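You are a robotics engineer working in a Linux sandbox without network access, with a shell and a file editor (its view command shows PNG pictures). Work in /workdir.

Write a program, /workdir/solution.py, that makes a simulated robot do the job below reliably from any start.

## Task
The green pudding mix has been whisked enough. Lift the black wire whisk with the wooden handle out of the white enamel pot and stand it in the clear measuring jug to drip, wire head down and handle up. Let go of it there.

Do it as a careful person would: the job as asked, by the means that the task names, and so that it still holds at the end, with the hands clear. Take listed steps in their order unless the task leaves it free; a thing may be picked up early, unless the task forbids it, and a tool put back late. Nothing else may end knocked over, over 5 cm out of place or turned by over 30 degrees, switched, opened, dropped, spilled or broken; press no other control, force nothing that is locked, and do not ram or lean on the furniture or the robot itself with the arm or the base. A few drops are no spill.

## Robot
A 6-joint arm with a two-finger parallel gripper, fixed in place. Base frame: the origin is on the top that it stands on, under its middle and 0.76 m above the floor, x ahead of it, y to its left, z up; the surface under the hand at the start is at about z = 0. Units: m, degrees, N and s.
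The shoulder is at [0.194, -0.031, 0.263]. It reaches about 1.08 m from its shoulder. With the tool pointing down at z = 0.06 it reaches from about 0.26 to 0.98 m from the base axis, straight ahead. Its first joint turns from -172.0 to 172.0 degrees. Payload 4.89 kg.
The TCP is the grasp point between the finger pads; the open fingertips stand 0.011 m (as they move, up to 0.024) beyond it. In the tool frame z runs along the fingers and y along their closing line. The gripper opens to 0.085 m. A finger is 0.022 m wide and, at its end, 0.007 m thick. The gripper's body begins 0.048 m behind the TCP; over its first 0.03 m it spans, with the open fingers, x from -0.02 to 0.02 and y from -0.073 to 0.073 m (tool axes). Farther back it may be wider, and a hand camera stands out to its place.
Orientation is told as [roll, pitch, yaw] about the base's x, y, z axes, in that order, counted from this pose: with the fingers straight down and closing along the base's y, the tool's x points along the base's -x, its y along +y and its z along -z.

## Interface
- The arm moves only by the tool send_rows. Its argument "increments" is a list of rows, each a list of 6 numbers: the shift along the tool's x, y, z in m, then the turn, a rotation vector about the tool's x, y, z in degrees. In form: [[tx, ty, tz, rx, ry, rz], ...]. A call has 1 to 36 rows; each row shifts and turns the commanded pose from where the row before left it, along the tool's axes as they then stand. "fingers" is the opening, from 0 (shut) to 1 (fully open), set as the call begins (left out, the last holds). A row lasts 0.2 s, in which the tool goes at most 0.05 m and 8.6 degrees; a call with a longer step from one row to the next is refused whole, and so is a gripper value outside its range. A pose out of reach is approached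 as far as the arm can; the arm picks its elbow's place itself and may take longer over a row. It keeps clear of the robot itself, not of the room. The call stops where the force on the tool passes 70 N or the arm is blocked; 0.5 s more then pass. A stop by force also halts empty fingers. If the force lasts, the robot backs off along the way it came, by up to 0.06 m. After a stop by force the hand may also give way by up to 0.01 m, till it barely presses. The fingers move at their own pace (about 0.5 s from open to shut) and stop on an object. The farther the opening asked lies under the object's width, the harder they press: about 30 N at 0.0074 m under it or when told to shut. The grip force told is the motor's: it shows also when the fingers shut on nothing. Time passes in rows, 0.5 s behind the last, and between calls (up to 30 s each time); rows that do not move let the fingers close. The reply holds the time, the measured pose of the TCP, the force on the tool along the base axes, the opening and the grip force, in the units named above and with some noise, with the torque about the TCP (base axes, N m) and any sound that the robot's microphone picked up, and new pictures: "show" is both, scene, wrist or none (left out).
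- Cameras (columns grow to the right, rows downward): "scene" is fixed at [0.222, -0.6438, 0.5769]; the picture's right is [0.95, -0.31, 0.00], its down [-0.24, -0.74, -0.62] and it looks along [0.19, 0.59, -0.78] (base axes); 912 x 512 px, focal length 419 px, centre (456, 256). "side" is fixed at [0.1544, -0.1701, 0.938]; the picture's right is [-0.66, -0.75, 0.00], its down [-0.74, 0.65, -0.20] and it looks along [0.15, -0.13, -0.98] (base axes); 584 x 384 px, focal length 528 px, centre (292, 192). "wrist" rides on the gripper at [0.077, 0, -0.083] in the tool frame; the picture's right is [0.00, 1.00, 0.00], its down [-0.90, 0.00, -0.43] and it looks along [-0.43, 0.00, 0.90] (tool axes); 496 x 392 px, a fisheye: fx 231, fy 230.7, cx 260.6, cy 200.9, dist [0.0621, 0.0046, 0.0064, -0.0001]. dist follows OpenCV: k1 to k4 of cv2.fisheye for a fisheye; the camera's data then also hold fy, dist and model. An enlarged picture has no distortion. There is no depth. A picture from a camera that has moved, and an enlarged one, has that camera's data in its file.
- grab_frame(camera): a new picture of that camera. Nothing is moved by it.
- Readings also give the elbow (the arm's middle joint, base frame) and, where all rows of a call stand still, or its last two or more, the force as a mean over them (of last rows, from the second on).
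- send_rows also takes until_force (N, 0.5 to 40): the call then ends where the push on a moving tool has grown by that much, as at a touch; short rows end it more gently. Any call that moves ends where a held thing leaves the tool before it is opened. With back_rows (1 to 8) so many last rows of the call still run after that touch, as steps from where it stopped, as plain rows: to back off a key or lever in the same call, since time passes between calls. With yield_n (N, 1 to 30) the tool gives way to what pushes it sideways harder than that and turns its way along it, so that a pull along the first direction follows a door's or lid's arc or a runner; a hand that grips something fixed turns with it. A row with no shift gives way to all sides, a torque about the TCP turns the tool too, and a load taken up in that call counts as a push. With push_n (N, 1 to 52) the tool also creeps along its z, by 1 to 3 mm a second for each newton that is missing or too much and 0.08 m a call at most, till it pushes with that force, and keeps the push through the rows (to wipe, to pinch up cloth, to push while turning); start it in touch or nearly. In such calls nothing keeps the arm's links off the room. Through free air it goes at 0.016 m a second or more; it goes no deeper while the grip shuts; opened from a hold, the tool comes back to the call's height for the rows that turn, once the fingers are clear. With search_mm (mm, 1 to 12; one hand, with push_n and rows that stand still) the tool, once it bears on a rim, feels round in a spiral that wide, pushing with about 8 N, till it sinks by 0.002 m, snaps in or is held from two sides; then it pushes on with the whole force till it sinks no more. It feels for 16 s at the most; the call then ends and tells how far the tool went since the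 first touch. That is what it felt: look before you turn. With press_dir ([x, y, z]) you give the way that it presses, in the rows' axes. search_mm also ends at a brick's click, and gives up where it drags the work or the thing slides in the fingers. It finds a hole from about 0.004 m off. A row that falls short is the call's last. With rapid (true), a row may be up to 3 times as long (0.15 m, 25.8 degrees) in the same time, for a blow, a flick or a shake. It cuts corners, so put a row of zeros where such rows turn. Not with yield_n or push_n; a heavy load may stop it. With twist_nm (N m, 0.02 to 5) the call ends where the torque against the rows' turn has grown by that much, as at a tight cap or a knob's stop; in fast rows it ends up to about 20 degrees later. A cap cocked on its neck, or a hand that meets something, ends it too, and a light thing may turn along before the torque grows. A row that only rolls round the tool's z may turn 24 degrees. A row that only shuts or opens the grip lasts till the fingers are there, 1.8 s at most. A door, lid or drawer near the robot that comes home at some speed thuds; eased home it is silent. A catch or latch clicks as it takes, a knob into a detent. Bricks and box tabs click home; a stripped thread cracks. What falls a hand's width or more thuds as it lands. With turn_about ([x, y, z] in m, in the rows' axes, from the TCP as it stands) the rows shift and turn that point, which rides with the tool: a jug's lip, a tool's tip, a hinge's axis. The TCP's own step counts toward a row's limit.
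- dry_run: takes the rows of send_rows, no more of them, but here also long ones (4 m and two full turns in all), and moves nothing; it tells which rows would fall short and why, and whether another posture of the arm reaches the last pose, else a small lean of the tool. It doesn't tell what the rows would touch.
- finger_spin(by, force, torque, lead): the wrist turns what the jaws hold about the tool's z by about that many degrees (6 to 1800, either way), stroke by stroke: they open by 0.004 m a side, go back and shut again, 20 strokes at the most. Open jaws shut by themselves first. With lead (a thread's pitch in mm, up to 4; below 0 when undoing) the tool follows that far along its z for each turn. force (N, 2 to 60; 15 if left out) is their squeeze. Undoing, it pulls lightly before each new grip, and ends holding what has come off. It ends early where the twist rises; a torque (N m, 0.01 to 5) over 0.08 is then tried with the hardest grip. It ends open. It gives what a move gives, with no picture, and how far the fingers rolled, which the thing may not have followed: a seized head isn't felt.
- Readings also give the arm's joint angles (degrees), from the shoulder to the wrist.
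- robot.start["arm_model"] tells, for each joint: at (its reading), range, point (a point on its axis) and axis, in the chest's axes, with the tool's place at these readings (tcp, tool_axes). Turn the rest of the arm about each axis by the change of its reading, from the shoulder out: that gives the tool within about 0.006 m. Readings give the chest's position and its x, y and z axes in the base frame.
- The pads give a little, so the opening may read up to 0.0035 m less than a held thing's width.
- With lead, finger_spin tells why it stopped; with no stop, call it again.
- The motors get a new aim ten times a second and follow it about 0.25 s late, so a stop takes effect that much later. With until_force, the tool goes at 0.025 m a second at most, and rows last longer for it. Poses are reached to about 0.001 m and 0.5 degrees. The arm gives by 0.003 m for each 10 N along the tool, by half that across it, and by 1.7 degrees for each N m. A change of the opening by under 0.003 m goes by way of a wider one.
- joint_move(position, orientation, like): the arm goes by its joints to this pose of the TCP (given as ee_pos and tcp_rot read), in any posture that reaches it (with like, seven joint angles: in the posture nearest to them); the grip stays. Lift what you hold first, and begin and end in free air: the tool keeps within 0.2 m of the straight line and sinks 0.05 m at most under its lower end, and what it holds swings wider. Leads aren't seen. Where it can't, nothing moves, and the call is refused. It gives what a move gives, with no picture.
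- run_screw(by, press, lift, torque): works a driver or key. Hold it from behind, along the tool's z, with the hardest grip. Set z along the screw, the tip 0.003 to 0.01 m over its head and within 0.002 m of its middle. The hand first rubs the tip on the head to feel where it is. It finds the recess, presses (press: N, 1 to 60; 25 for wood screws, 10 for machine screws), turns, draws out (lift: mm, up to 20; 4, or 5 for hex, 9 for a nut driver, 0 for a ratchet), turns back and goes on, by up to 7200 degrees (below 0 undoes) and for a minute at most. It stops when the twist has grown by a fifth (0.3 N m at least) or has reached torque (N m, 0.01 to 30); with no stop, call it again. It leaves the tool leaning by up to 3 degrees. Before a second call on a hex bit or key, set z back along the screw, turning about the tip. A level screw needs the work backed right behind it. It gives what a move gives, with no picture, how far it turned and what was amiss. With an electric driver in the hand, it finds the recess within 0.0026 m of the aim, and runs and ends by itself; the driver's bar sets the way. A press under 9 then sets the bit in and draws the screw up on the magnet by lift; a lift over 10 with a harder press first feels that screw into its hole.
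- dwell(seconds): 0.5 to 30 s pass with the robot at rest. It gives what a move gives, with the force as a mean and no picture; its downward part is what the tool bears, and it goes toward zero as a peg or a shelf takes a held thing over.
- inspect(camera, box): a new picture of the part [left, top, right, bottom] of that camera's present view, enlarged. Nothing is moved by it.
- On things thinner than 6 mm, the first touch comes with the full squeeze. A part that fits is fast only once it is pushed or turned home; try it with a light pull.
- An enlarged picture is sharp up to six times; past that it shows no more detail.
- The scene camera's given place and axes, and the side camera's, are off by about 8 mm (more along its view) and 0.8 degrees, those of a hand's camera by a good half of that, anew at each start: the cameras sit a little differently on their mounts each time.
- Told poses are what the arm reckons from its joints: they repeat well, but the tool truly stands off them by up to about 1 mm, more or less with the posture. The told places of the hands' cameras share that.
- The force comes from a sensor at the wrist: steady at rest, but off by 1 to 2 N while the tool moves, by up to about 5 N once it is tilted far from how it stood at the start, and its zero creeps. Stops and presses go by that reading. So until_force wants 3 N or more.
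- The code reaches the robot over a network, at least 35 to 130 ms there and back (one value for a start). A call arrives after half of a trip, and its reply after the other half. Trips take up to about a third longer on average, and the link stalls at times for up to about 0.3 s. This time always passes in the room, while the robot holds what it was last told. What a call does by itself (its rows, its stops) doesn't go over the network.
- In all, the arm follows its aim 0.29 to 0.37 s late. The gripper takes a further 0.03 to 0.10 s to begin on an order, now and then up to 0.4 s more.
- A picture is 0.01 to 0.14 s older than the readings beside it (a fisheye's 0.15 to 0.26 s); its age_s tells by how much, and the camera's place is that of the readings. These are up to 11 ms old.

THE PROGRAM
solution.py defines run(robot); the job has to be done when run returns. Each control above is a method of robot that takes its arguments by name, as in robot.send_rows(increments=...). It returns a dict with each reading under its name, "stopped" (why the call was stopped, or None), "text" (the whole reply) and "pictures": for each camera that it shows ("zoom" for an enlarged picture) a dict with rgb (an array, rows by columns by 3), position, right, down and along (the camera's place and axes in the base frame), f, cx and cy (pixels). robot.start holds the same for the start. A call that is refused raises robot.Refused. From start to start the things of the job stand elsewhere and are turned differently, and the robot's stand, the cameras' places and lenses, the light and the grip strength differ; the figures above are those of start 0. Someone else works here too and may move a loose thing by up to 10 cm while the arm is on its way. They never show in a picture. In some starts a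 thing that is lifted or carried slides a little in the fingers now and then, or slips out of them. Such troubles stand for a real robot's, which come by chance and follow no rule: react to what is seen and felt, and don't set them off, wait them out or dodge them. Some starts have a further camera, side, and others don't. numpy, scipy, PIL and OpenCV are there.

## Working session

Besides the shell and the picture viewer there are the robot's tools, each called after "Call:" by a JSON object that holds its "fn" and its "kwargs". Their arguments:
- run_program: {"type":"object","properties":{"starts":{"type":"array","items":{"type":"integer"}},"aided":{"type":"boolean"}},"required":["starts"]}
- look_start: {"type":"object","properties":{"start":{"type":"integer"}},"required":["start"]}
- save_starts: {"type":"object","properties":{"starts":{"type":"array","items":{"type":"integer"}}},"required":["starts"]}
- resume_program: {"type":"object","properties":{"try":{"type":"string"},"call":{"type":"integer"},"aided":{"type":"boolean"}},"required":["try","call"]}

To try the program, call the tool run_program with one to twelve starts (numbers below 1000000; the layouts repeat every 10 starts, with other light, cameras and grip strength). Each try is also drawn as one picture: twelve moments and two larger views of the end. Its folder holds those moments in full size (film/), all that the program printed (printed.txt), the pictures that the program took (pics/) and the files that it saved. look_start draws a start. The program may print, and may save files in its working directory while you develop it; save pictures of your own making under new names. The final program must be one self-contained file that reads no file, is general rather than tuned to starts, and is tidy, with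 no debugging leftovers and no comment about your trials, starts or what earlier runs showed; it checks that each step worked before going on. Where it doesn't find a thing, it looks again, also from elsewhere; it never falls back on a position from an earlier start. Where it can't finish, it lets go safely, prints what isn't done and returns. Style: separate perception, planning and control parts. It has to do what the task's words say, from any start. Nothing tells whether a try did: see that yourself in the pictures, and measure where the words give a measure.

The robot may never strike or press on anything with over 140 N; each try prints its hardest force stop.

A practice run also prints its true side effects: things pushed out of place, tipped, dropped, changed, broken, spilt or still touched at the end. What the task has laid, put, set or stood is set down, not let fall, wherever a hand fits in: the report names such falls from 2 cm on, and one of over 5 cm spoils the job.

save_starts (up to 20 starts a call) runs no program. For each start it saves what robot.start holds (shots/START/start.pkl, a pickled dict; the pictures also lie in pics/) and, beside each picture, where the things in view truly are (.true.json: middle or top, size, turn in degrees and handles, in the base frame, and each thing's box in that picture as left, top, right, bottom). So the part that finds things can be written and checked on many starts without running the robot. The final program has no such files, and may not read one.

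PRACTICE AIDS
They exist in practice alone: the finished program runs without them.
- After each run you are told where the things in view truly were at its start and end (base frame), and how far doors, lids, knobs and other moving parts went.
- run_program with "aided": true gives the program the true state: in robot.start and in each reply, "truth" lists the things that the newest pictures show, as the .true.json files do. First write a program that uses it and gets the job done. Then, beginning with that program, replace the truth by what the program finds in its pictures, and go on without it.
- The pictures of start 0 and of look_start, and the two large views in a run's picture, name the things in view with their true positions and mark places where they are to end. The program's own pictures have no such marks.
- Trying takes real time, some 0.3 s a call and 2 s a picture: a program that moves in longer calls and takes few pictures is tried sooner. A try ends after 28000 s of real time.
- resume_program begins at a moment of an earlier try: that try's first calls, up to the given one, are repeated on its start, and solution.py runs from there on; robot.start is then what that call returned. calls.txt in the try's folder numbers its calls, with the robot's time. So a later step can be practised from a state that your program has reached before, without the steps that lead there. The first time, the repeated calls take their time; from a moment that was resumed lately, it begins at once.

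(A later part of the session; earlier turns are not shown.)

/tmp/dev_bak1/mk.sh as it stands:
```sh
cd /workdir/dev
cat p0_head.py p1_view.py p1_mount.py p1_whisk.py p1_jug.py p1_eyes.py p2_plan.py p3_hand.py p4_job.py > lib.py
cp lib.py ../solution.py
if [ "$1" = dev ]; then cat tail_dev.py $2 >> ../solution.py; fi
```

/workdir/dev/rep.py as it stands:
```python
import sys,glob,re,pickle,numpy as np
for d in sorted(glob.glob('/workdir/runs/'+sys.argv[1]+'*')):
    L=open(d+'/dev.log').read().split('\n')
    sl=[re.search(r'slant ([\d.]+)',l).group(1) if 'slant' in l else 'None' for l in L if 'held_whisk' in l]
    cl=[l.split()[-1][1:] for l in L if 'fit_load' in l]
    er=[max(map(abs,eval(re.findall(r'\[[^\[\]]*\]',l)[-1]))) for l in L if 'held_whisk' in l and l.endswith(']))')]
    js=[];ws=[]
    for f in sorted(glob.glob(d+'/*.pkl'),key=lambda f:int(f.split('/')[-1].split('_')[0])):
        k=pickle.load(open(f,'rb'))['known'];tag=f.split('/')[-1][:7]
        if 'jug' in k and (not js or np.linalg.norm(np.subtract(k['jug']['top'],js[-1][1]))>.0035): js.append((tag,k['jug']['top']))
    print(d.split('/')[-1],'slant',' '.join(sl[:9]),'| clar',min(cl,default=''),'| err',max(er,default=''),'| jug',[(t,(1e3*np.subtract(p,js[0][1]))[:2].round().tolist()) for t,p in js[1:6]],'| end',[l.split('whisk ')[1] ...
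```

Call:
{"fn": "run_program", "kwargs": {"starts": [109,101,103,106,110,111,112,113,114,115,116,117], "aided": true}}

```text
start 109: the program ran to its end; ended at 83 s after 50 calls; force stops 0; side effects: none; picture: runs/009_start109/film.png
truly, at the start (base frame, m): whisk middle [0.15, 0.383, 0.083], turned -22.0 degrees; jug top [0.52, 0.192, 0.004], turned -119.0 degrees; enamel pot middle [0.076, 0.387, 0.046], turned 0.0 degrees; lid middle [0.085, 0.6, 0.087], turned 12.0 degrees; agar box flap middle [-0.06, 0.565, 0.075], turned to -0.0 degrees (shut 0.0, open 150.0); pandan essence bottle middle [0.085, 0.6, 0.045], turned 12.0 degrees; box of agar powder middle [-0.06, 0.568, 0.038], turned 0.0 degrees; lid middle [-0.11, 0.665, 0.119], turned 0.0 degrees; yellow pudding cup middle [0.2, 0.572, 0.023], turned 0.0 degrees; lid middle [0.0, 0.685, 0.064], turned 0.0 degrees; agar box flap middle [0.09, 0.706, 0.092], turned to 110.0 degrees (shut 0.0, open 150.0); empty agar box middle [0.09, 0.685, 0.038], turned 0.0 degrees; salt jar middle [0.0, 0.685, 0.034], turned 0.0 degrees; sugar jar middle [-0.11, 0.665, 0.062], turned 0.0 degrees; spoon middle [0.05, 0.202, 0.009], turned 3.0 degrees; banana slice middle [-0.224, 0.468, 0.008], turned -174.0 degrees
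truly, at the end (base frame, m): whisk middle [0.554, 0.173, 0.141], turned -33.0 degrees; jug top [0.52, 0.192, 0.004], turned -120.0 degrees; measuring jug middle [0.513, 0.18, 0.073], turned -120.0 degrees; lid middle [0.745, 0.455, 0.194], turned -25.0 degrees
truly, parts that move: agar box flap turns from 0 (shut) to 150 (open) degrees: -0 at the start, -0 to -0 on the way, -0 at the end; agar box flap turns from 0 (shut) to 150 (open) degrees: 110 at the start, 110 to 110 on the way, 110 at the end; kitchen scale tare button slides from 0 (shut) to 2 (open) mm: -0 at the start, -0 to -0 on the way, -0 at the end; dial turns from 0 (shut) to 355 (open) degrees: 0 at the start, 0 to 0 on the way, 0 at the end; agar box flap turns from 0 (shut) to 150 (open) degrees: -0 at the start, -0 to -0 on the way, -0 at the end
Setback: the whisk is not seen standing in the jug.
Done: the whisk stands in the jug, head down, and the hand is clear.

start 101: the program ran to its end; ended at 77 s after 39 calls; force stops 0; side effects: none; picture: runs/009_start101/film.png
truly, at the start (base frame, m): whisk middle [0.532, 0.245, 0.083], turned -157.0 degrees; jug top [0.281, 0.285, 0.004], turned -135.0 degrees; measuring jug middle [0.27, 0.275, 0.073], turned -135.0 degrees; spoon middle [0.475, 0.444, 0.009], turned -132.0 degrees; enamel pot middle [0.588, 0.295, 0.046], turned -135.0 degrees
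truly, at the end (base frame, m): whisk middle [0.284, 0.247, 0.14], turned -88.0 degrees; jug top [0.281, 0.286, 0.004], turned -135.0 degrees; measuring jug middle [0.27, 0.275, 0.073], turned -135.0 degrees; spoon middle [0.475, 0.444, 0.009], turned -132.0 degrees; enamel pot middle [0.588, 0.295, 0.046], turned -135.0 degrees
Done: the whisk stands in the jug, head down, and the hand is clear.

start 103: the program ran to its end; ended at 68 s after 37 calls; force stops 0; side effects: none; picture: runs/009_start103/film.png
truly, at the start (base frame, m): whisk middle [0.448, 0.013, 0.083], turned -67.0 degrees; jug top [0.577, -0.215, 0.004], turned -131.0 degrees; kitchen scale tare button middle [0.668, -0.449, 0.019], slid to -0.0 (shut 0.0, open 0.002); measuring jug middle [0.567, -0.226, 0.073], turned -131.0 degrees; kitchen scale middle [0.69, -0.35, 0.009], turned -45.0 degrees
truly, at the end (base frame, m): whisk middle [0.58, -0.253, 0.139], turned -87.0 degrees; jug top [0.577, -0.214, 0.004], turned -131.0 degrees; measuring jug middle [0.568, -0.225, 0.073], turned -131.0 degrees; lid middle [0.849, -0.205, 0.194], turned -70.0 degrees; kitchen scale middle [0.69, -0.35, 0.009], turned -45.0 degrees; coconut milk bottle middle [0.849, -0.205, 0.099], turned -70.0 degrees; kitchen scale tare button middle [0.668, -0.449, 0.019], slid to -0.0 (shut 0.0, open 0.002); dial middle [0.817, -0.06, 0.048], turned to 0.0 degrees (shut 0.0, open 355.0)
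truly, parts that move: kitchen scale tare button slides from 0 (shut) to 2 (open) mm: -0 at the start, -0 to -0 on the way, -0 at the end; dial turns from 0 (shut) to 355 (open) degrees: 0 at the start, 0 to 0 on the way, 0 at the end
Done: the whisk stands in the jug, head down, and the hand is clear.

start 106: the program ran to its end; ended at 69 s after 39 calls; force stops 0; side effects: none; picture: runs/009_start106/film.png
truly, at the start (base frame, m): whisk middle [0.672, 0.211, 0.083], turned -157.0 degrees; jug top [0.43, 0.007, 0.004], turned 145.0 degrees; measuring jug middle [0.418, 0.015, 0.073], turned 145.0 degrees; spoon middle [0.614, 0.41, 0.009], turned -132.0 degrees
truly, at the end (base frame, m): whisk middle [0.393, -0.003, 0.141], turned -167.0 degrees; jug top [0.431, 0.007, 0.004], turned 145.0 degrees; measuring jug middle [0.419, 0.016, 0.073], turned 145.0 degrees; lid middle [0.29, -0.353, 0.194], turned -160.0 degrees; lid middle [0.583, -0.364, 0.201], turned -135.0 degrees; red pudding cup middle [0.625, -0.184, 0.023], turned -101.0 degrees
truly, parts that move: agar box flap turns from 0 (shut) to 150 (open) degrees: -0 at the start, -0 to -0 on the way, -0 at the end; dial turns from 0 (shut) to 355 (open) degrees: 0 at the start, 0 to 0 on the way, 0 at the end; agar box flap turns from 0 (shut) to 150 (open) degrees: -0 at the start, -0 to -0 on the way, -0 at the end; agar box flap turns from 0 (shut) to 150 (open) degrees: 110 at the start, 110 to 110 on the way, 110 at the end
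Done: the whisk stands in the jug, head down, and the hand is clear.

start 110: the program ran to its end; ended at 70 s after 39 calls; force stops 0; side effects: none; picture: runs/009_start110/film.png
truly, at the start (base frame, m): whisk middle [0.326, -0.075, 0.083], turned -112.0 degrees; jug top [0.242, -0.437, 0.004], turned -94.0 degrees; lid middle [0.6, -0.085, 0.087], turned -78.0 degrees; enamel pot middle [0.33, -0.001, 0.046], turned -90.0 degrees; pandan essence bottle middle [0.6, -0.085, 0.045], turned -78.0 degrees; yellow pudding cup middle [0.572, -0.2, 0.023], turned -90.0 degrees; agar box flap middle [0.565, 0.06, 0.075], turned to -0.0 degrees (shut 0.0, open 150.0); agar box flap middle [0.706, -0.09, 0.092], turned to 110.0 degrees (shut 0.0, open 150.0); orange pudding cup middle [0.576, -0.294, 0.023], turned -73.0 degrees; box of agar powder middle [0.568, 0.06, 0.038], turned -90.0 degrees; lid middle [0.685, 0.0, 0.064], turned -90.0 degrees; empty agar box middle [0.685, -0.09, 0.038], turned -90.0 degrees; blue pudding cup middle [0.676, -0.22, 0.023], turned -39.0 degrees; lid middle [0.665, 0.11, 0.119], turned -90.0 degrees; salt jar middle [0.685, 0.0, 0.034], turned -90.0 degrees; red pudding cup middle [0.572, -0.388, 0.023], turned -56.0 degrees
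truly, at the end (base frame, m): whisk middle [0.209, -0.456, 0.141], turned -151.0 degrees; jug top [0.242, -0.437, 0.004], turned -94.0 degrees; measuring jug middle [0.241, -0.451, 0.073], turned -94.0 degrees; lid middle [0.455, -0.745, 0.194], turned -115.0 degrees
truly, parts that move: agar box flap turns from 0 (shut) to 150 (open) degrees: -0 at the start, -0 to -0 on the way, -0 at the end; agar box flap turns from 0 (shut) to 150 (open) degrees: 110 at the start, 110 to 110 on the way, 110 at the end; agar box flap turns from 0 (shut) to 150 (open) degrees: -0 at the start, -0 to -0 on the way, -0 at the end; dial turns from 0 (shut) to 355 (open) degrees: 0 at the start, 0 to 0 on the way, 0 at the end; kitchen scale tare button slides from 0 (shut) to 2 (open) mm: -0 at the start, -0 to -0 on the way, -0 at the end
Done: the whisk stands in the jug, head down, and the hand is clear.

start 111: the program ran to its end; ended at 78 s after 39 calls; force stops 0; side effects: none; picture: runs/009_start111/film.png
truly, at the start (base frame, m): whisk middle [0.532, 0.245, 0.083], turned -157.0 degrees; jug top [0.281, 0.285, 0.004], turned -135.0 degrees; enamel pot middle [0.588, 0.295, 0.046], turned -135.0 degrees; spoon middle [0.475, 0.444, 0.009], turned -132.0 degrees; measuring jug middle [0.27, 0.275, 0.073], turned -135.0 degrees; fluted pudding mould middle [0.868, 0.532, 0.035], turned -135.0 degrees
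truly, at the end (base frame, m): whisk middle [0.284, 0.246, 0.141], turned -89.0 degrees; jug top [0.281, 0.285, 0.004], turned -135.0 degrees; measuring jug middle [0.271, 0.275, 0.073], turned -135.0 degrees; spoon middle [0.475, 0.444, 0.009], turned -132.0 degrees; enamel pot middle [0.588, 0.295, 0.046], turned -135.0 degrees
Done: the whisk stands in the jug, head down, and the hand is clear.

start 112: the program ran to its end; ended at 79 s after 39 calls; force stops 0; side effects: none; picture: runs/009_start112/film.png
truly, at the start (base frame, m): whisk middle [0.517, 0.261, 0.083], turned -157.0 degrees; jug top [0.265, 0.301, 0.004], turned -135.0 degrees; measuring jug middle [0.255, 0.29, 0.073], turned -135.0 degrees; spoon middle [0.46, 0.46, 0.009], turned -132.0 degrees; enamel pot middle [0.572, 0.311, 0.046], turned -135.0 degrees
truly, at the end (base frame, m): whisk middle [0.27, 0.262, 0.141], turned -85.0 degrees; jug top [0.265, 0.301, 0.004], turned -135.0 degrees; measuring jug middle [0.255, 0.291, 0.073], turned -135.0 degrees; spoon middle [0.46, 0.46, 0.009], turned -132.0 degrees; enamel pot middle [0.572, 0.311, 0.046], turned -135.0 degrees
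Done: the whisk stands in the jug, head down, and the hand is clear.

start 113: the program ran to its end; ended at 68 s after 39 calls; force stops 0; side effects: none; picture: runs/009_start113/film.png
truly, at the start (base frame, m): whisk middle [0.448, 0.013, 0.083], turned -67.0 degrees; jug top [0.577, -0.215, 0.004], turned -131.0 degrees; measuring jug middle [0.567, -0.226, 0.073], turned -131.0 degrees; spoon middle [0.25, -0.044, 0.009], turned -42.0 degrees
truly, at the end (base frame, m): whisk middle [0.582, -0.253, 0.138], turned -84.0 degrees; jug top [0.577, -0.215, 0.004], turned -131.0 degrees; measuring jug middle [0.568, -0.226, 0.073], turned -131.0 degrees; lid middle [0.849, -0.205, 0.194], turned -70.0 degrees; kitchen scale middle [0.69, -0.35, 0.009], turned -45.0 degrees; coconut milk bottle middle [0.849, -0.205, 0.099], turned -70.0 degrees; kitchen scale tare button middle [0.668, -0.449, 0.019], slid to -0.0 (shut 0.0, open 0.002); dial middle [0.817, -0.06, 0.048], turned to 0.0 degrees (shut 0.0, open 355.0)
truly, parts that move: dial turns from 0 (shut) to 355 (open) degrees: 0 at the start, 0 to 0 on the way, 0 at the end; kitchen scale tare button slides from 0 (shut) to 2 (open) mm: -0 at the start, -0 to -0 on the way, -0 at the end
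Done: the whisk stands in the jug, head down, and the hand is clear.

start 114: the program ran to its end; ended at 91 s after 46 calls; force stops 0; side effects: none; picture: runs/009_start114/film.png
truly, at the start (base frame, m): whisk middle [0.199, -0.579, 0.083], turned 113.0 degrees; jug top [0.079, -0.286, 0.004], turned -8.0 degrees
truly, at the end (base frame, m): whisk middle [0.076, -0.248, 0.141], turned 93.0 degrees; jug top [0.079, -0.286, 0.004], turned -8.0 degrees; measuring jug middle [0.094, -0.288, 0.073], turned -8.0 degrees
truly, parts that move: kitchen scale tare button slides from 0 (shut) to 2 (open) mm: -0 at the start, -0 to -0 on the way, -0 at the end
Done: the whisk stands in the jug, head down, and the hand is clear.

start 115: the program ran to its end; ended at 82 s after 40 calls; force stops 0; side effects: none; picture: runs/009_start115/film.png
truly, at the start (base frame, m): whisk middle [0.234, -0.695, 0.083], turned 113.0 degrees; jug top [0.129, -0.337, 0.004], turned -130.0 degrees; measuring jug middle [0.12, -0.348, 0.073], turned -130.0 degrees; spoon middle [0.433, -0.638, 0.009], turned 138.0 degrees
truly, at the end (base frame, m): whisk middle [0.092, -0.329, 0.136], turned 167.0 degrees; jug top [0.129, -0.338, 0.004], turned -131.0 degrees; measuring jug middle [0.12, -0.349, 0.073], turned -131.0 degrees
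truly, parts that move: agar box flap turns from 0 (shut) to 150 (open) degrees: -0 at the start, -0 to -0 on the way, -0 at the end
Done: the whisk stands in the jug, head down, and the hand is clear.

start 116: the program ran to its end; ended at 73 s after 41 calls; force stops 0; side effects: none; picture: runs/009_start116/film.png
truly, at the start (base frame, m): whisk middle [0.672, 0.211, 0.083], turned -157.0 degrees; jug top [0.43, 0.007, 0.004], turned 145.0 degrees; spoon middle [0.614, 0.409, 0.009], turned -132.0 degrees; enamel pot middle [0.727, 0.26, 0.046], turned -135.0 degrees; measuring jug middle [0.418, 0.015, 0.073], turned 145.0 degrees
truly, at the end (base frame, m): whisk middle [0.394, -0.003, 0.141], turned -163.0 degrees; jug top [0.431, 0.007, 0.004], turned 145.0 degrees; measuring jug middle [0.419, 0.015, 0.073], turned 145.0 degrees; lid middle [0.29, -0.354, 0.194], turned -160.0 degrees; lid middle [0.583, -0.364, 0.201], turned -135.0 degrees; red pudding cup middle [0.625, -0.184, 0.023], turned -101.0 degrees
truly, parts that move: dial turns from 0 (shut) to 355 (open) degrees: 0 at the start, 0 to 0 on the way, 0 at the end; agar box flap turns from 0 (shut) to 150 (open) degrees: -0 at the start, -0 to -0 on the way, -0 at the end; agar box flap turns from 0 (shut) to 150 (open) degrees: -0 at the start, -0 to -0 on the way, -0 at the end; agar box flap turns from 0 (shut) to 150 (open) degrees: 110 at the start, 110 to 110 on the way, 110 at the end
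Done: the whisk stands in the jug, head down, and the hand is clear.

start 117: the program ran to its end; ended at 86 s after 43 calls; force stops 0; side effects: none; picture: runs/009_start117/film.png
truly, at the start (base frame, m): whisk middle [0.219, -0.559, 0.083], turned 113.0 degrees; jug top [0.141, -0.285, 0.004], turned -131.0 degrees; measuring jug middle [0.131, -0.296, 0.073], turned -131.0 degrees; spoon middle [0.417, -0.502, 0.009], turned 138.0 degrees
truly, at the end (base frame, m): whisk middle [0.112, -0.258, 0.14], turned 136.0 degrees; jug top [0.141, -0.285, 0.004], turned -131.0 degrees; measuring jug middle [0.131, -0.296, 0.073], turned -131.0 degrees
Done: the whisk stands in the jug, head down, and the hand is clear.
```

```bash
cd /workdir/dev && python3 rep.py 009
```

```text
009_start101 slant 35.2 35.5 35.3 35.3 35.3 | clar .15 | err 3.4 | jug [] | end ["('elev 62.8',"] []
009_start103 slant 29.0 29.2 29.2 29.1 29.2 | clar .15 | err 3.4 | jug [] | end ["('elev 62.5',"] []
009_start106 slant 35.6 35.8 35.8 35.6 35.7 | clar .14 | err 3.2 | jug [] | end ["('elev 58.9',"] []
009_start109 slant 21.8 21.9 22.0 21.9 21.9 | clar .17 | err 2.1 | jug [] | end ["('elev 60.8',"] ['Setback: the whisk is not seen standing in the jug.']
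009_start110 slant 21.3 18.4 18.3 18.3 18.3 | clar .11 | err 2.7 | jug [] | end ["('elev 60.5',"] []
009_start111 slant 35.8 35.9 35.9 35.9 35.9 | clar .19 | err 1.8 | jug [] | end ["('elev 64.3',"] []
009_start112 slant 35.5 35.5 35.8 35.8 35.5 | clar .15 | err 3.3 | jug [] | end ["('elev 64.6',"] []
009_start113 slant 29.9 29.9 30.2 30.1 30.0 | clar .15 | err 2.5 | jug [] | end ["('elev 62.1',"] []
009_start114 slant 42.4 42.6 42.8 42.7 42.5 | clar .13 | err 3.3 | jug [] | end ["('elev 61.7',"] []
009_start115 slant 34.0 34.2 33.8 33.3 33.4 | clar .09 | err 5.0 | jug [] | end ["('elev 61.1',"] []
009_start116 slant 35.0 34.9 35.0 35.1 34.9 | clar .17 | err 2.6 | jug [] | end ["('elev 66.0',"] []
009_start117 slant 41.7 42.0 40.6 40.3 40.3 | clar .14 | err 3.7 | jug [] | end ["('elev 62.1',"] []
```

```bash
cd /workdir/dev; ls; wc -l p*.py; cat mk.sh; cat p0_head.py p1_view.py p1_mount.py
```

```text
collect.py
core0.py
data.py
explore1.py
explore2.py
geo.py
lib.py
mk.sh
p0_head.py
p1_eyes.py
p1_head.py
p1_jug.py
p1_mount.py
p1_view.py
p1_whisk.py
p2_plan.py
p3_hand.py
p4_job.py
rep.py
sheet.py
t_cal.py
t_cal2.py
t_cal3.py
t_e1.py
t_e2.py
t_e3.py
t_f1.py
t_f2.py
t_f3.py
t_f4.py
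t_h0.py
t_h1.py
t_h2.py
t_h3.py
t_jug0.py
t_jug1.py
t_jug2.py
t_jug3.py
t_pad0.py
t_pad1.py
t_plan.py
t_w1.py
t_w2.py
t_w3.py
t_w4.py
t_wood0.py
t_wood1.py
tail_dev.py
wires.pkl
x_head.py
  138 p0_head.py
   42 p1_eyes.py
   76 p1_head.py
  103 p1_jug.py
   30 p1_mount.py
   79 p1_view.py
  167 p1_whisk.py
  336 p2_plan.py
   73 p3_hand.py
  283 p4_job.py
 1327 total
cd /workdir/dev
cat p0_head.py p1_view.py p1_mount.py p1_whisk.py p1_head.py p1_jug.py p1_eyes.py p2_plan.py p3_hand.py p4_job.py > lib.py
cp lib.py ../solution.py
if [ "$1" = dev ]; then cat tail_dev.py $2 >> ../solution.py; fi
"""Lift the whisk out of the pot and stand it, head down, in the measuring jug.

Perception fits shape models of the wooden handle and of the clear jug to the pictures.
Planning picks grasps and paths that the arm can reach with room to spare.
Control runs them and checks each step by sight and touch.
Units are metres and degrees, in the base frame unless told otherwise.
"""
from collections import namedtuple
from functools import cached_property
from itertools import product

import cv2
import numpy as np
from scipy import interpolate, ndimage, optimize
from scipy.spatial.transform import Rotation

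# ---------------------------------------------------------------------------------------
# Shapes and geometry
# ---------------------------------------------------------------------------------------

WHISK_LENGTH = 0.302
HANDLE_LENGTH = 0.125
HANDLE_RADIUS = 0.012
HANDLE_END_RADIUS = 0.010
HEAD_RADIUS = 0.032
HEAD_FROM_TIP = 0.055            # where the wire head is widest
WIRE_LOOPS = 0.0001 * np.array([  # points on each: two offsets from the axis, distance from the butt
    [(-12, -98, 1410), (-32, -229, 2010), (-38, -283, 2510), (-29, -196, 2782), (-2, -6, 2868),
     (15, 162, 2766), (24, 228, 2510), (21, 198, 2010), (7, 108, 1410)],
    [(26, -97, 1410), (75, -247, 2010), (94, -296, 2510), (71, -207, 2809), (13, -15, 2929),
     (-55, 212, 2807), (-84, 296, 2510), (-69, 241, 2010), (-26, 100, 1410)],
    [(80, 34, 1410), (165, 36, 2010), (196, -23, 2510), (141, -63, 2776), (-8, 0, 2917),
     (-195, 25, 2810), (-268, 31, 2510), (-241, 26, 2010), (-103, 18, 1410)],
    [(86, -13, 1410), (198, -17, 2010), (246, -17, 2510), (187, -22, 2810), (-22, 7, 2935),
     (-219, 93, 2810), (-243, 150, 2510), (-180, 184, 2010), (-86, 66, 1410)],
    [(89, -74, 1410), (231, -44, 2010), (304, -1, 2560), (245, 68, 2883), (-12, 21, 2985),
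     (-217, -44, 2819), (-273, -101, 2510), (-238, -160, 2010), (-101, -59, 1410)]])

JUG_HEIGHT = 0.145
JUG_FLOOR = 0.004
JUG_RIM_RADIUS = 0.0595
JUG_BASE_RADIUS = 0.0495
JUG_SPOUT_REACH = 0.071
JUG_HANDLE_REACH = 0.105
JUG_HANDLE_WIDTH = 0.021

POT_RADIUS = 0.105
POT_HEIGHT = 0.092

FULL_OPENING = 0.085
PAD_REACH = 0.024                # of the shut fingers, beyond the TCP
PALM_DEPTH = 0.048               # behind it

UP = np.array([0.0, 0.0, 1.0])
TOOL_DOWN = np.diag([-1.0, 1.0, -1.0])


def unit(v):
    v = np.asarray(v, float)
    return v / np.maximum(np.linalg.norm(v, axis=-1, keepdims=True), 1e-12)


def heading(degrees):
    return np.array([np.cos(np.radians(degrees)), np.sin(np.radians(degrees)), 0.0])


def bearing(v):
    return np.degrees(np.arctan2(v[1], v[0]))


def wrap(degrees):
    return (degrees + 180.0) % 360.0 - 180.0


def turn(axis, degrees):
    return Rotation.from_rotvec(unit(axis) * np.radians(degrees)).as_matrix()


def angle_between(a, b):
    return np.degrees(np.arccos(np.clip(unit(a) @ unit(b), -1.0, 1.0)))


def at_height(point, z):
    return np.array([point[0], point[1], z])


def flat_distance(a, b):
    return np.hypot(a[0] - b[0], a[1] - b[1])


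class Pose(namedtuple("Pose", "p R")):
    """Place of the TCP and the tool's axes as columns."""

    def shifted(self, by):
        return Pose(self.p + by, self.R)

    def backed_off(self, distance):
        return self.shifted(-distance * self.R[:, 2])

    def point(self, in_tool):
        return self.p + self.R @ in_tool

    def turn_to(self, other):
        """Rotation vector, in degrees about this pose's own axes, that leads to the other."""
        return Rotation.from_matrix(self.R.T @ other.R).as_rotvec(degrees=True)


class Whisk(namedtuple("Whisk", "butt axis")):
    """The free end of the handle and the unit vector from the head towards it."""

    def along(self, distance):
        return self.butt - distance * self.axis

    @property
    def head(self):
        return self.along(WHISK_LENGTH - HEAD_FROM_TIP)

    @property
    def tip(self):
        return self.along(WHISK_LENGTH)

    @property
    def elevation(self):
        return 90.0 - angle_between(self.axis, UP)

    @property
    def raised(self):
        """How far the head is above where it would rest on the counter or a vessel's floor."""
        return self.head[..., 2] - HEAD_RADIUS - 0.025 * self.axis[..., 2]

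    def seen_from(self, pose):
        return Whisk(pose.R.T @ (self.butt - pose.p), pose.R.T @ self.axis)

    def carried_by(self, pose):
        return Whisk(pose.point(self.butt), pose.R @ self.axis)


Jug = namedtuple("Jug", "centre spout")      # middle of the foot, bearing of the spout


# ---------------------------------------------------------------------------------------
# Perception
# ---------------------------------------------------------------------------------------

WOOD_TINT = np.array([0.21, -0.445])         # log(red / green), log(blue / green)
WOOD_SPREAD = np.array([0.09, 0.16])
GREY_TINT = np.array([-0.05, 0.01])


class View:
    """One picture, or its top rows, with its camera: pinhole or fisheye."""

    def __init__(self, picture, offset=np.zeros(3), rows=None):
        self.rgb = np.asarray(picture["rgb"], np.float32)[:rows]
        self.axes = unit([picture["right"], picture["down"], picture["along"]])
        self.position = picture["position"] + offset @ self.axes
        self.focal = np.array([picture["f"], picture.get("fy") or picture["f"]])
        self.centre = np.array([picture["cx"], picture["cy"]])
        self.dist = picture.get("dist") if picture.get("model") == "fisheye" else None
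        self.size = np.array(self.rgb.shape[1::-1])
        self.smooth = cv2.GaussianBlur(self.rgb, (0, 0), 0.8)
        self.value = self.smooth.max(axis=2)
        self.tint = np.log((self.smooth[..., ::2] + 2.0) / (self.smooth[..., 1:2] + 2.0))
        well_lit = (self.value > 25) & (self.value < 245)
        self.cast = self.tint[well_lit].sum(axis=0) / (well_lit.sum() + 1)

    def _bent(self, angle):
        return angle * np.polyval([*self.dist[::-1], 1.0], angle * angle)

    def project(self, points):
        """Pixel (column, row) of each point; far outside the picture for those behind it."""
        local = (points - self.position) @ self.axes.T
        across, depth = local[..., :2], local[..., 2:]
        if self.dist is None:
            plane = across / np.maximum(depth, 1e-4)
        else:
            off = np.maximum(np.linalg.norm(across, axis=-1, keepdims=True), 1e-9)
            plane = across / off * self._bent(np.minimum(np.arctan2(off, depth), 1.6))
        return plane * self.focal + self.centre

    def rays(self, pixels):
        plane = (np.asarray(pixels, float) - self.centre) / self.focal
        if self.dist is not None:
            off = np.maximum(np.linalg.norm(plane, axis=-1, keepdims=True), 1e-9)
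            angles = np.linspace(0.0, 1.5, 200)
            plane = plane / off * np.tan(np.interp(off, self._bent(angles), angles))
        return unit(np.concatenate([plane, np.ones_like(plane[..., :1])], axis=-1) @ self.axes)

    def on_plane(self, pixels, z):
        rays = self.rays(pixels)
        return self.position + rays * (z - self.position[2]) / np.minimum(rays[..., 2:], -1e-6)

    def pixel_size(self, point):
        return np.linalg.norm(point - self.position, axis=-1) / self.focal[0]

    def shows(self, pixels, margin=2.0):
        return np.all((pixels > margin) & (pixels < self.size - margin), axis=-1)

    @staticmethod
    def sample(image, pixels):
        """The image's values at a two-dimensional array of pixels; zero outside it."""
        places = np.clip(pixels - 0.5, -9.0, 9999.0).astype(np.float32)
        return cv2.remap(image, places, None, cv2.INTER_LINEAR)

    @cached_property
    def wood(self):
        """How like the handle's wood each pixel's colour is, from 0 to 1."""
        off = (self.tint - 0.5 * self.cast - WOOD_TINT) / WOOD_SPREAD
        return np.exp(-0.5 * np.sum(off * off, axis=2)).astype(np.float32)

    @cached_property
    def wire(self):
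        """How like a thin black line each pixel is, from 0 to 1."""
        value = self.rgb.max(axis=2) + 6.0
        around = cv2.morphologyEx(value, cv2.MORPH_CLOSE, cv2.getStructuringElement(cv2.MORPH_ELLIPSE, (11, 11)))
        return np.clip((0.85 - value / around) / 0.55, 0.0, 1.0)



def pad_outline():
    """Pairs of points just inside and just outside the open pads' outline, in the tool frame."""
    inner, outer, edge, tip = FULL_OPENING / 2, FULL_OPENING / 2 + 0.007, 0.011, 0.011
    stretches = [((-edge, inner, -0.020), (-edge, inner, tip - 0.002), (0, -1, 0), 10),
                 ((0.002 - edge, inner, tip), (edge - 0.002, inner, tip), (0, -1, 0), 8),
                 ((edge, inner + 0.001, tip), (edge, outer - 0.001, tip), (0.7, 0, 0.7), 5),
                 ((edge, outer, tip - 0.002), (edge, outer, 0.0), (0, 1, 0), 5)]
    pairs = np.vstack([np.linspace(a, b, count)[:, None] + np.outer([-0.0007, 0.0007], outward)
                       for a, b, outward, count in stretches])
    return np.vstack([pairs, pairs * [1, -1, 1]])


def mount_offset(sights):
    """How far the hand camera sits from its told place, along its own axes.

    The sights are (view, pose) with the fingers open; the pads serve as the known mark.
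    """
    offset = np.zeros(3)
    for step, counts in ((0.0012, (11, 11, 9)), (0.0003, (5, 5, 7))):
        trials = offset + step * np.array(list(product(*(range(-n, n + 1) for n in counts)))) * [1, 1, 2]
        merit = -0.01 * np.sum((trials / [0.005, 0.005, 0.01]) ** 2, axis=1)
        for view, pose in sights:
            points = pose.p + pad_outline().reshape(-1, 3) @ pose.R.T
            value = view.sample(view.value, view.project(points - (trials @ view.axes)[:, None])) + 10.0
            contrast = np.log(value[:, 1::2] / value[:, ::2])
            merit += np.mean(np.tanh(np.maximum(contrast, -0.6 * contrast) / 0.6), axis=1)
        offset = trials[merit.argmax()]
    return offset
```

```bash
cd /workdir/dev; cat p1_whisk.py p1_head.py
```

```text
def wooden_bars(view):
    """The two ends and the half width, in pixels, of each long wood-coloured patch."""
    depth = cv2.distanceTransform((view.wood > 0.25).astype(np.uint8), cv2.DIST_L2, 5)
    depth[view.value < 15] = 0.0
    bars = []
    for _ in range(14):
        peak = np.unravel_index(depth.argmax(), depth.shape)
        half = depth[peak]
        if half < 2.2:
            break
        labels = ndimage.label(depth > 0.5 * half, np.ones((3, 3)))[0]
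        core = labels == labels[peak]
        pixels = np.argwhere(core)[:, ::-1] + 0.5
        middle = pixels.mean(axis=0)
        direction = np.linalg.svd(pixels - middle, full_matrices=False)[2][0]
        spread = (pixels - middle) @ direction
        reach = np.array([spread.min() - 0.5 * half, spread.max() + 0.5 * half])
        if np.ptp(reach) > 2.8 * half:
            bars.append((middle + reach[:, None] * direction, np.percentile(depth[core], 92) + 0.5))
        depth[ndimage.maximum_filter(core, size=2 * int(half) + 1)] = 0.0
    return bars


def resting_whisks(view, ends, half):
    """For either end as the butt, the whisk that fits a bar, its head best resting low."""
    sideways = unit((ends[1] - ends[0])[::-1] * [1, -1]) * half
    width = np.linalg.norm(np.diff(view.rays(ends.mean(axis=0) + [sideways, -sideways]), axis=0))
    first, second = view.rays(ends)
    sight, length = unit(first + second), np.linalg.norm(first - second)
    stretch, slope = (grid.reshape(-1, 1) for grid in np.meshgrid(np.linspace(-0.4, 0.4, 81),
                                                                  np.linspace(-1.3, 1.3, 101)))
    distance = 2 * HANDLE_RADIUS / width * np.exp(stretch)
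    span = HANDLE_LENGTH * np.cos(slope) + 2 * HANDLE_END_RADIUS * np.abs(np.sin(slope))
    shape_misfit = ((stretch / (0.05 + 1.0 / half)) ** 2
                    + (np.log(span / distance / length) / (0.02 + 0.3 / half)) ** 2)[:, 0]
    for across in (first - second, second - first):
        axes = np.cos(slope) * unit(across) + np.sin(slope) * sight
        whisks = Whisk(view.position + distance * sight + HANDLE_LENGTH / 2 * axes, axes)
        raised = whisks.raised
        misfit = (shape_misfit + np.minimum((raised / 0.015) ** 2, 5.0 + (raised / 0.06) ** 2)
                  + (np.minimum(whisks.butt[:, 2] - HANDLE_RADIUS, 0.0) / 0.015) ** 2
                  + 9.0 * (raised < -0.04))
        best = misfit.argmin()
        if misfit[best] < 10.0:
            yield Whisk(whisks.butt[best], axes[best])


def wire_evidence(view, whisk):
    """How much of the way from the handle to the head is crossed by thin black lines."""
    distances = np.linspace(HANDLE_LENGTH + 0.015, WHISK_LENGTH - HEAD_FROM_TIP, 24)
    centres = whisk.along(distances[:, None])
    sideways = unit(np.cross(whisk.axis, centres - view.position))
    radii = np.linspace(0.012, HEAD_RADIUS, len(centres))[:, None, None]
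    across = np.linspace(-1.0, 1.0, 61)[:, None]
    pixels = view.project(centres[:, None] + radii * across * sideways[:, None])
    value = view.sample(view.rgb.max(axis=2), pixels) + 6.0
    darkness = 1.0 - value / ndimage.grey_closing(value, size=(1, 25))
    return np.mean(darkness.max(axis=1) * view.shows(pixels).all(axis=1))


def handle_outline(whisk, eye):
    """Points on the handle's outline as seen from the eye, and the outward direction at each."""
    to_eye = eye - whisk.butt
    height = to_eye @ whisk.axis
    near = to_eye - height * whisk.axis
    cosine = min(HANDLE_RADIUS / np.linalg.norm(near), 0.9)
    near = unit(near)
    side = np.cross(whisk.axis, near)
    spine = whisk.along(np.linspace(0.008, HANDLE_LENGTH - 0.008, 20)[:, None])
    points, outward = [], []
    for sign in (1.0, -1.0):
        radial = cosine * near + sign * np.sqrt(1.0 - cosine ** 2) * side
        points.append(spine + HANDLE_RADIUS * radial)
        outward.append(np.tile(radial, (len(spine), 1)))
    arc = np.linspace(-0.5, 0.5, 7)[:, None]
    for distance, sign in ((0.0, 1.0), (HANDLE_LENGTH, -1.0)):
        facing = sign * (height + distance) > 0.0
        radial = np.cos(arc) * (-near if facing else near) + np.sin(arc) * side
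        points.append(whisk.along(distance) + HANDLE_END_RADIUS * radial)
        view_ray = unit(whisk.along(distance) - eye)
        outward.append(np.tile(sign * (whisk.axis - (whisk.axis @ view_ray) * view_ray), (len(arc), 1)))
    return np.vstack(points), unit(np.vstack(outward))


def find_edges(view, whisk, reach):
    """Where the wood ends, within reach of each outline point: pixel, normal and weight."""
    points, outward = handle_outline(whisk, view.position)
    pixels = view.project(points)
    normals = unit(view.project(points + 0.001 * outward) - pixels)
    lengthwise = np.abs(outward @ whisk.axis) > 0.1
    limit = np.maximum(np.where(lengthwise, 2.5, 1.0) * reach / view.pixel_size(points), 2.0)[:, None]
    sheen = int(2 * max(3.0, 0.002 / np.median(view.pixel_size(points))))
    steps = np.arange(-2 * int(limit.max()) - 2 * sheen, 2 * int(limit.max()) + 2 * sheen + 1) / 2.0
    lines = pixels[:, None] + steps[:, None] * normals[:, None]
    light = ndimage.gaussian_filter1d(view.sample(view.rgb ** 1.6, lines), 1.4, axis=1, order=1)
    change = np.linalg.norm(light, axis=2)
    contrast = change / (view.sample(view.value, lines) + 25.0) ** 1.6
    wood = ndimage.uniform_filter1d(view.sample(view.wood, lines), sheen - 1, axis=1)
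    ending = np.clip(np.roll(wood, sheen, axis=1) - 0.8 * np.roll(wood, -sheen, axis=1), 0.0, 0.5) * 2.0
    is_peak = change >= ndimage.maximum_filter1d(change, 3, axis=1)
    usable = is_peak & (np.abs(steps) <= limit) & view.shows(lines, margin=5.0)
    merit = usable * ending * contrast / (contrast + 0.02) * (1.0 - 0.3 * np.abs(steps) / limit)
    rows, best = np.arange(len(points)), np.clip((merit * np.sqrt(contrast)).argmax(axis=1), 1, len(steps) - 2)
    before, at, after = (change[rows, best + shift] for shift in (-1, 0, 1))
    offset = steps[best] + np.clip(0.25 * (after - before) / (2 * at - before - after + 1e-6), -0.5, 0.5)
    return pixels + offset[:, None] * normals, normals, merit[rows, best]


def in_sight(view, whisk, grip):
    """Which outline points are in the picture and, in a grip, out of the fingers' shadow."""
    points = handle_outline(whisk, view.position)[0]
    shown = view.shows(view.project(points), 5.0)
    return shown if grip is None else shown & ((points - grip.p) @ grip.R[:, 2] > PAD_REACH)


def fit_handle(view, guess, reaches=(0.010, 0.005, 0.0025, 0.0015), grip=None):
    """The whisk near the guess whose handle fits the edges, and the share of them that agree.

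    At rest its head tends to lie low. With grip, the pose of the hand that holds it, it mainly
    swings and slides between the pads.
    """
    anchor = grip.p if grip else guess.along(HANDLE_LENGTH / 2)
    from_butt = (guess.butt - anchor) @ guess.axis
    sideways = unit(np.cross(guess.axis, anchor - view.position))
    frame = np.array([np.cross(sideways, guess.axis), sideways, guess.axis])
    play = np.array([0.002, 0.002, 0.02, 0.3, 0.03] if grip else [0.05, 0.05, 0.05, 0.5, 0.5])

    def varied(x):
        axis = unit(guess.axis + x[3:] @ frame[:2])
        return Whisk(guess.along(from_butt) + x[:3] @ frame + from_butt * axis, axis)

    def errors(whisk):
        return np.sum((view.project(handle_outline(whisk, view.position)[0]) - edges) * normals, axis=1)

    def residuals(x):
        whisk = varied(x)
        hovering = 0.0 if grip else 3.0 * np.arcsinh(whisk.raised / 0.005)
        return np.r_[slack * np.arcsinh(errors(whisk) / slack) * weights, x / play, hovering]

    x = np.zeros(5)
    for reach in reaches:
        usable = in_sight(view, varied(x), grip)
        edges, normals, weights = find_edges(view, varied(x), reach)
        weights, slack = weights * usable, max(0.4, 0.1 * reach / view.pixel_size(anchor))
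        x = optimize.least_squares(residuals, x, x_scale=0.01, max_nfev=25).x
    tolerance = max(0.7, 0.0008 / view.pixel_size(anchor))
    agreeing = (np.abs(errors(varied(x))) < tolerance) & (weights > 0.15)
    return varied(x), agreeing.sum() / max(usable.sum(), 20)


def whisk_sightings(view):
    """(score from 0 to 1, roughly placed whisk) for all that could be the whisk at rest."""
    for ends, half in wooden_bars(view):
        length = np.linalg.norm(ends[1] - ends[0])
        fill = view.sample(view.wood, np.linspace(*ends, 30)[None]).mean()
        clarity = min(length / 40.0, 1.0) * min(length / half / 7.0, 1.0) * min(fill / 0.6, 1.0)
        for whisk in resting_whisks(view, ends, half) if clarity > 0.2 else ():
            fitted, agreement = fit_handle(view, whisk, (0.006, 0.003))
            yield clarity * agreement * wire_evidence(view, fitted), whisk


def sight_whisk(views):
    """The whisk, roughly placed by the view that shows it best, or None."""
    sightings = [sighting for view in views for sighting in whisk_sightings(view)]
    return max([(0.34, None)] + sightings, key=lambda sighting: sighting[0])[1]


def wire_curves(count, roll):
    """Points along each wire loop, in the frame of a whisk that is rolled by so much."""
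    spans = np.sqrt(np.linalg.norm(np.diff(WIRE_LOOPS, axis=1), axis=2)).mean(axis=0)
    loops = interpolate.CubicSpline(np.r_[0.0, np.cumsum(spans)], WIRE_LOOPS, axis=1, bc_type="natural")
    return loops(np.linspace(0.03, 0.97, count) * spans.sum()) @ turn(UP, roll).T


class WireMatcher:
    """Tells how well curves in a picture run along thin black lines."""

    def __init__(self, view, blur):
        self.bends = [-blur ** 2 * ndimage.gaussian_filter(view.wire, blur, order=order)
                      for order in ((2, 0), (1, 1), (0, 2))]

    def match(self, curves, shifts=(0.0,), order=1):
        """Total over the last two axes of an array of pixels, for each sideways shift."""
        dx, dy = np.moveaxis(unit(np.gradient(curves, axis=-2)), -1, 0)
        totals = []
        for shift in shifts:
            cells = [curves[..., 1] - 0.5, curves[..., 0] - 0.5 + shift]
            yy, xy, xx = (ndimage.map_coordinates(bend, cells, order=order) for bend in self.bends)
            across = xx * dy * dy - 2 * xy * dx * dy + yy * dx * dx
            totals.append(np.sum(across - np.abs(xx + yy - across), axis=(-2, -1)))
        return np.array(totals)


def search_head(view, grip, held):
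    """Of all ways that the whisk may have swung and slid, the one that puts its loops on wires.

    Gives its own axes (as rows) and its butt in the tool frame, and its roll.
    """
    slant = np.degrees(np.arctan2(-held.axis[0], -held.axis[2]))
    butt = turn([0, 1, 0], slant).T @ held.butt * [1, 0, 1]
    butts = butt + np.arange(-0.018, 0.025, 0.006)[:, None] * UP
    rolls, shifts = np.arange(0, 360, 10), (-3.0, -1.0, 1.0, 3.0)
    curves = butts[:, None, None, None] + np.array([wire_curves(14, roll) for roll in rolls])
    matcher, options = WireMatcher(view, 1.8), []
    for trial in np.arange(slant - 27.0, slant + 18.0, 0.75):
        axes = turn([0, 1, 0], trial).T
        merit = matcher.match(view.project(grip.p + curves @ (axes @ grip.R.T)), shifts, order=0)
        shift, slide, roll = np.unravel_index(merit.argmax(), merit.shape)
        axes = turn([1, 0, 0], -0.3 * shifts[shift]).T @ axes
        options.append((merit.max(), axes, butts[slide] @ axes, rolls[roll]))
    return max(options, key=lambda option: option[0])[1:]


def fit_load(view, grip, held):
    """The whisk in the fingers as both wires and handle show it, and how clearly the wires do."""
    frame, butt, roll = search_head(view, grip, held)
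    grasped, wires = -butt @ frame[2], wire_curves(40, roll)
    play = np.array([3.0, 2.0, 30.0, 3.0, 50.0, 50.0, 0.4])

    def varied(x):
        """The whisk shifted (mm), turned (mm at its head) and rolled, and its wires' pixels."""
        axes = Rotation.from_rotvec(x[3:6] * [0.005, 0.005, 0.04]).as_matrix().T @ frame
        whisk = Whisk(butt + grasped * (frame[2] - axes[2]) + 0.001 * x[:3] @ frame, -axes[2]).carried_by(grip)
        return whisk, view.project(whisk.butt + wires @ axes @ grip.R.T)

    def cost(x):
        whisk, curves = varied(x)
        outline, outward = handle_outline(whisk, view.position)
        outline += 0.001 * x[6] * outward * (np.abs(outward @ whisk.axis) < 0.1)[:, None]
        errors = np.sum((view.project(outline) - edges) * normals, axis=1)
        return (weights @ np.log1p((errors / slack) ** 2) - 5.0 * matcher.match(curves)[0]
                + 0.5 * np.sum((x / play) ** 2))

    x = np.zeros(7)
    for blur, reach, slack in ((1.8, 0.004, 1.2), (1.1, 0.002, 0.6)):
        matcher = WireMatcher(view, blur)
        edges, normals, weights = find_edges(view, varied(x)[0], reach)
        weights = weights * in_sight(view, varied(x)[0], grip)
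        x = optimize.minimize(cost, x, method="BFGS", options=dict(eps=0.01, maxiter=25)).x
    whisk, curves = varied(x)
    return whisk, matcher.match(curves)[0] / max(view.shows(curves).sum(), 60)
```

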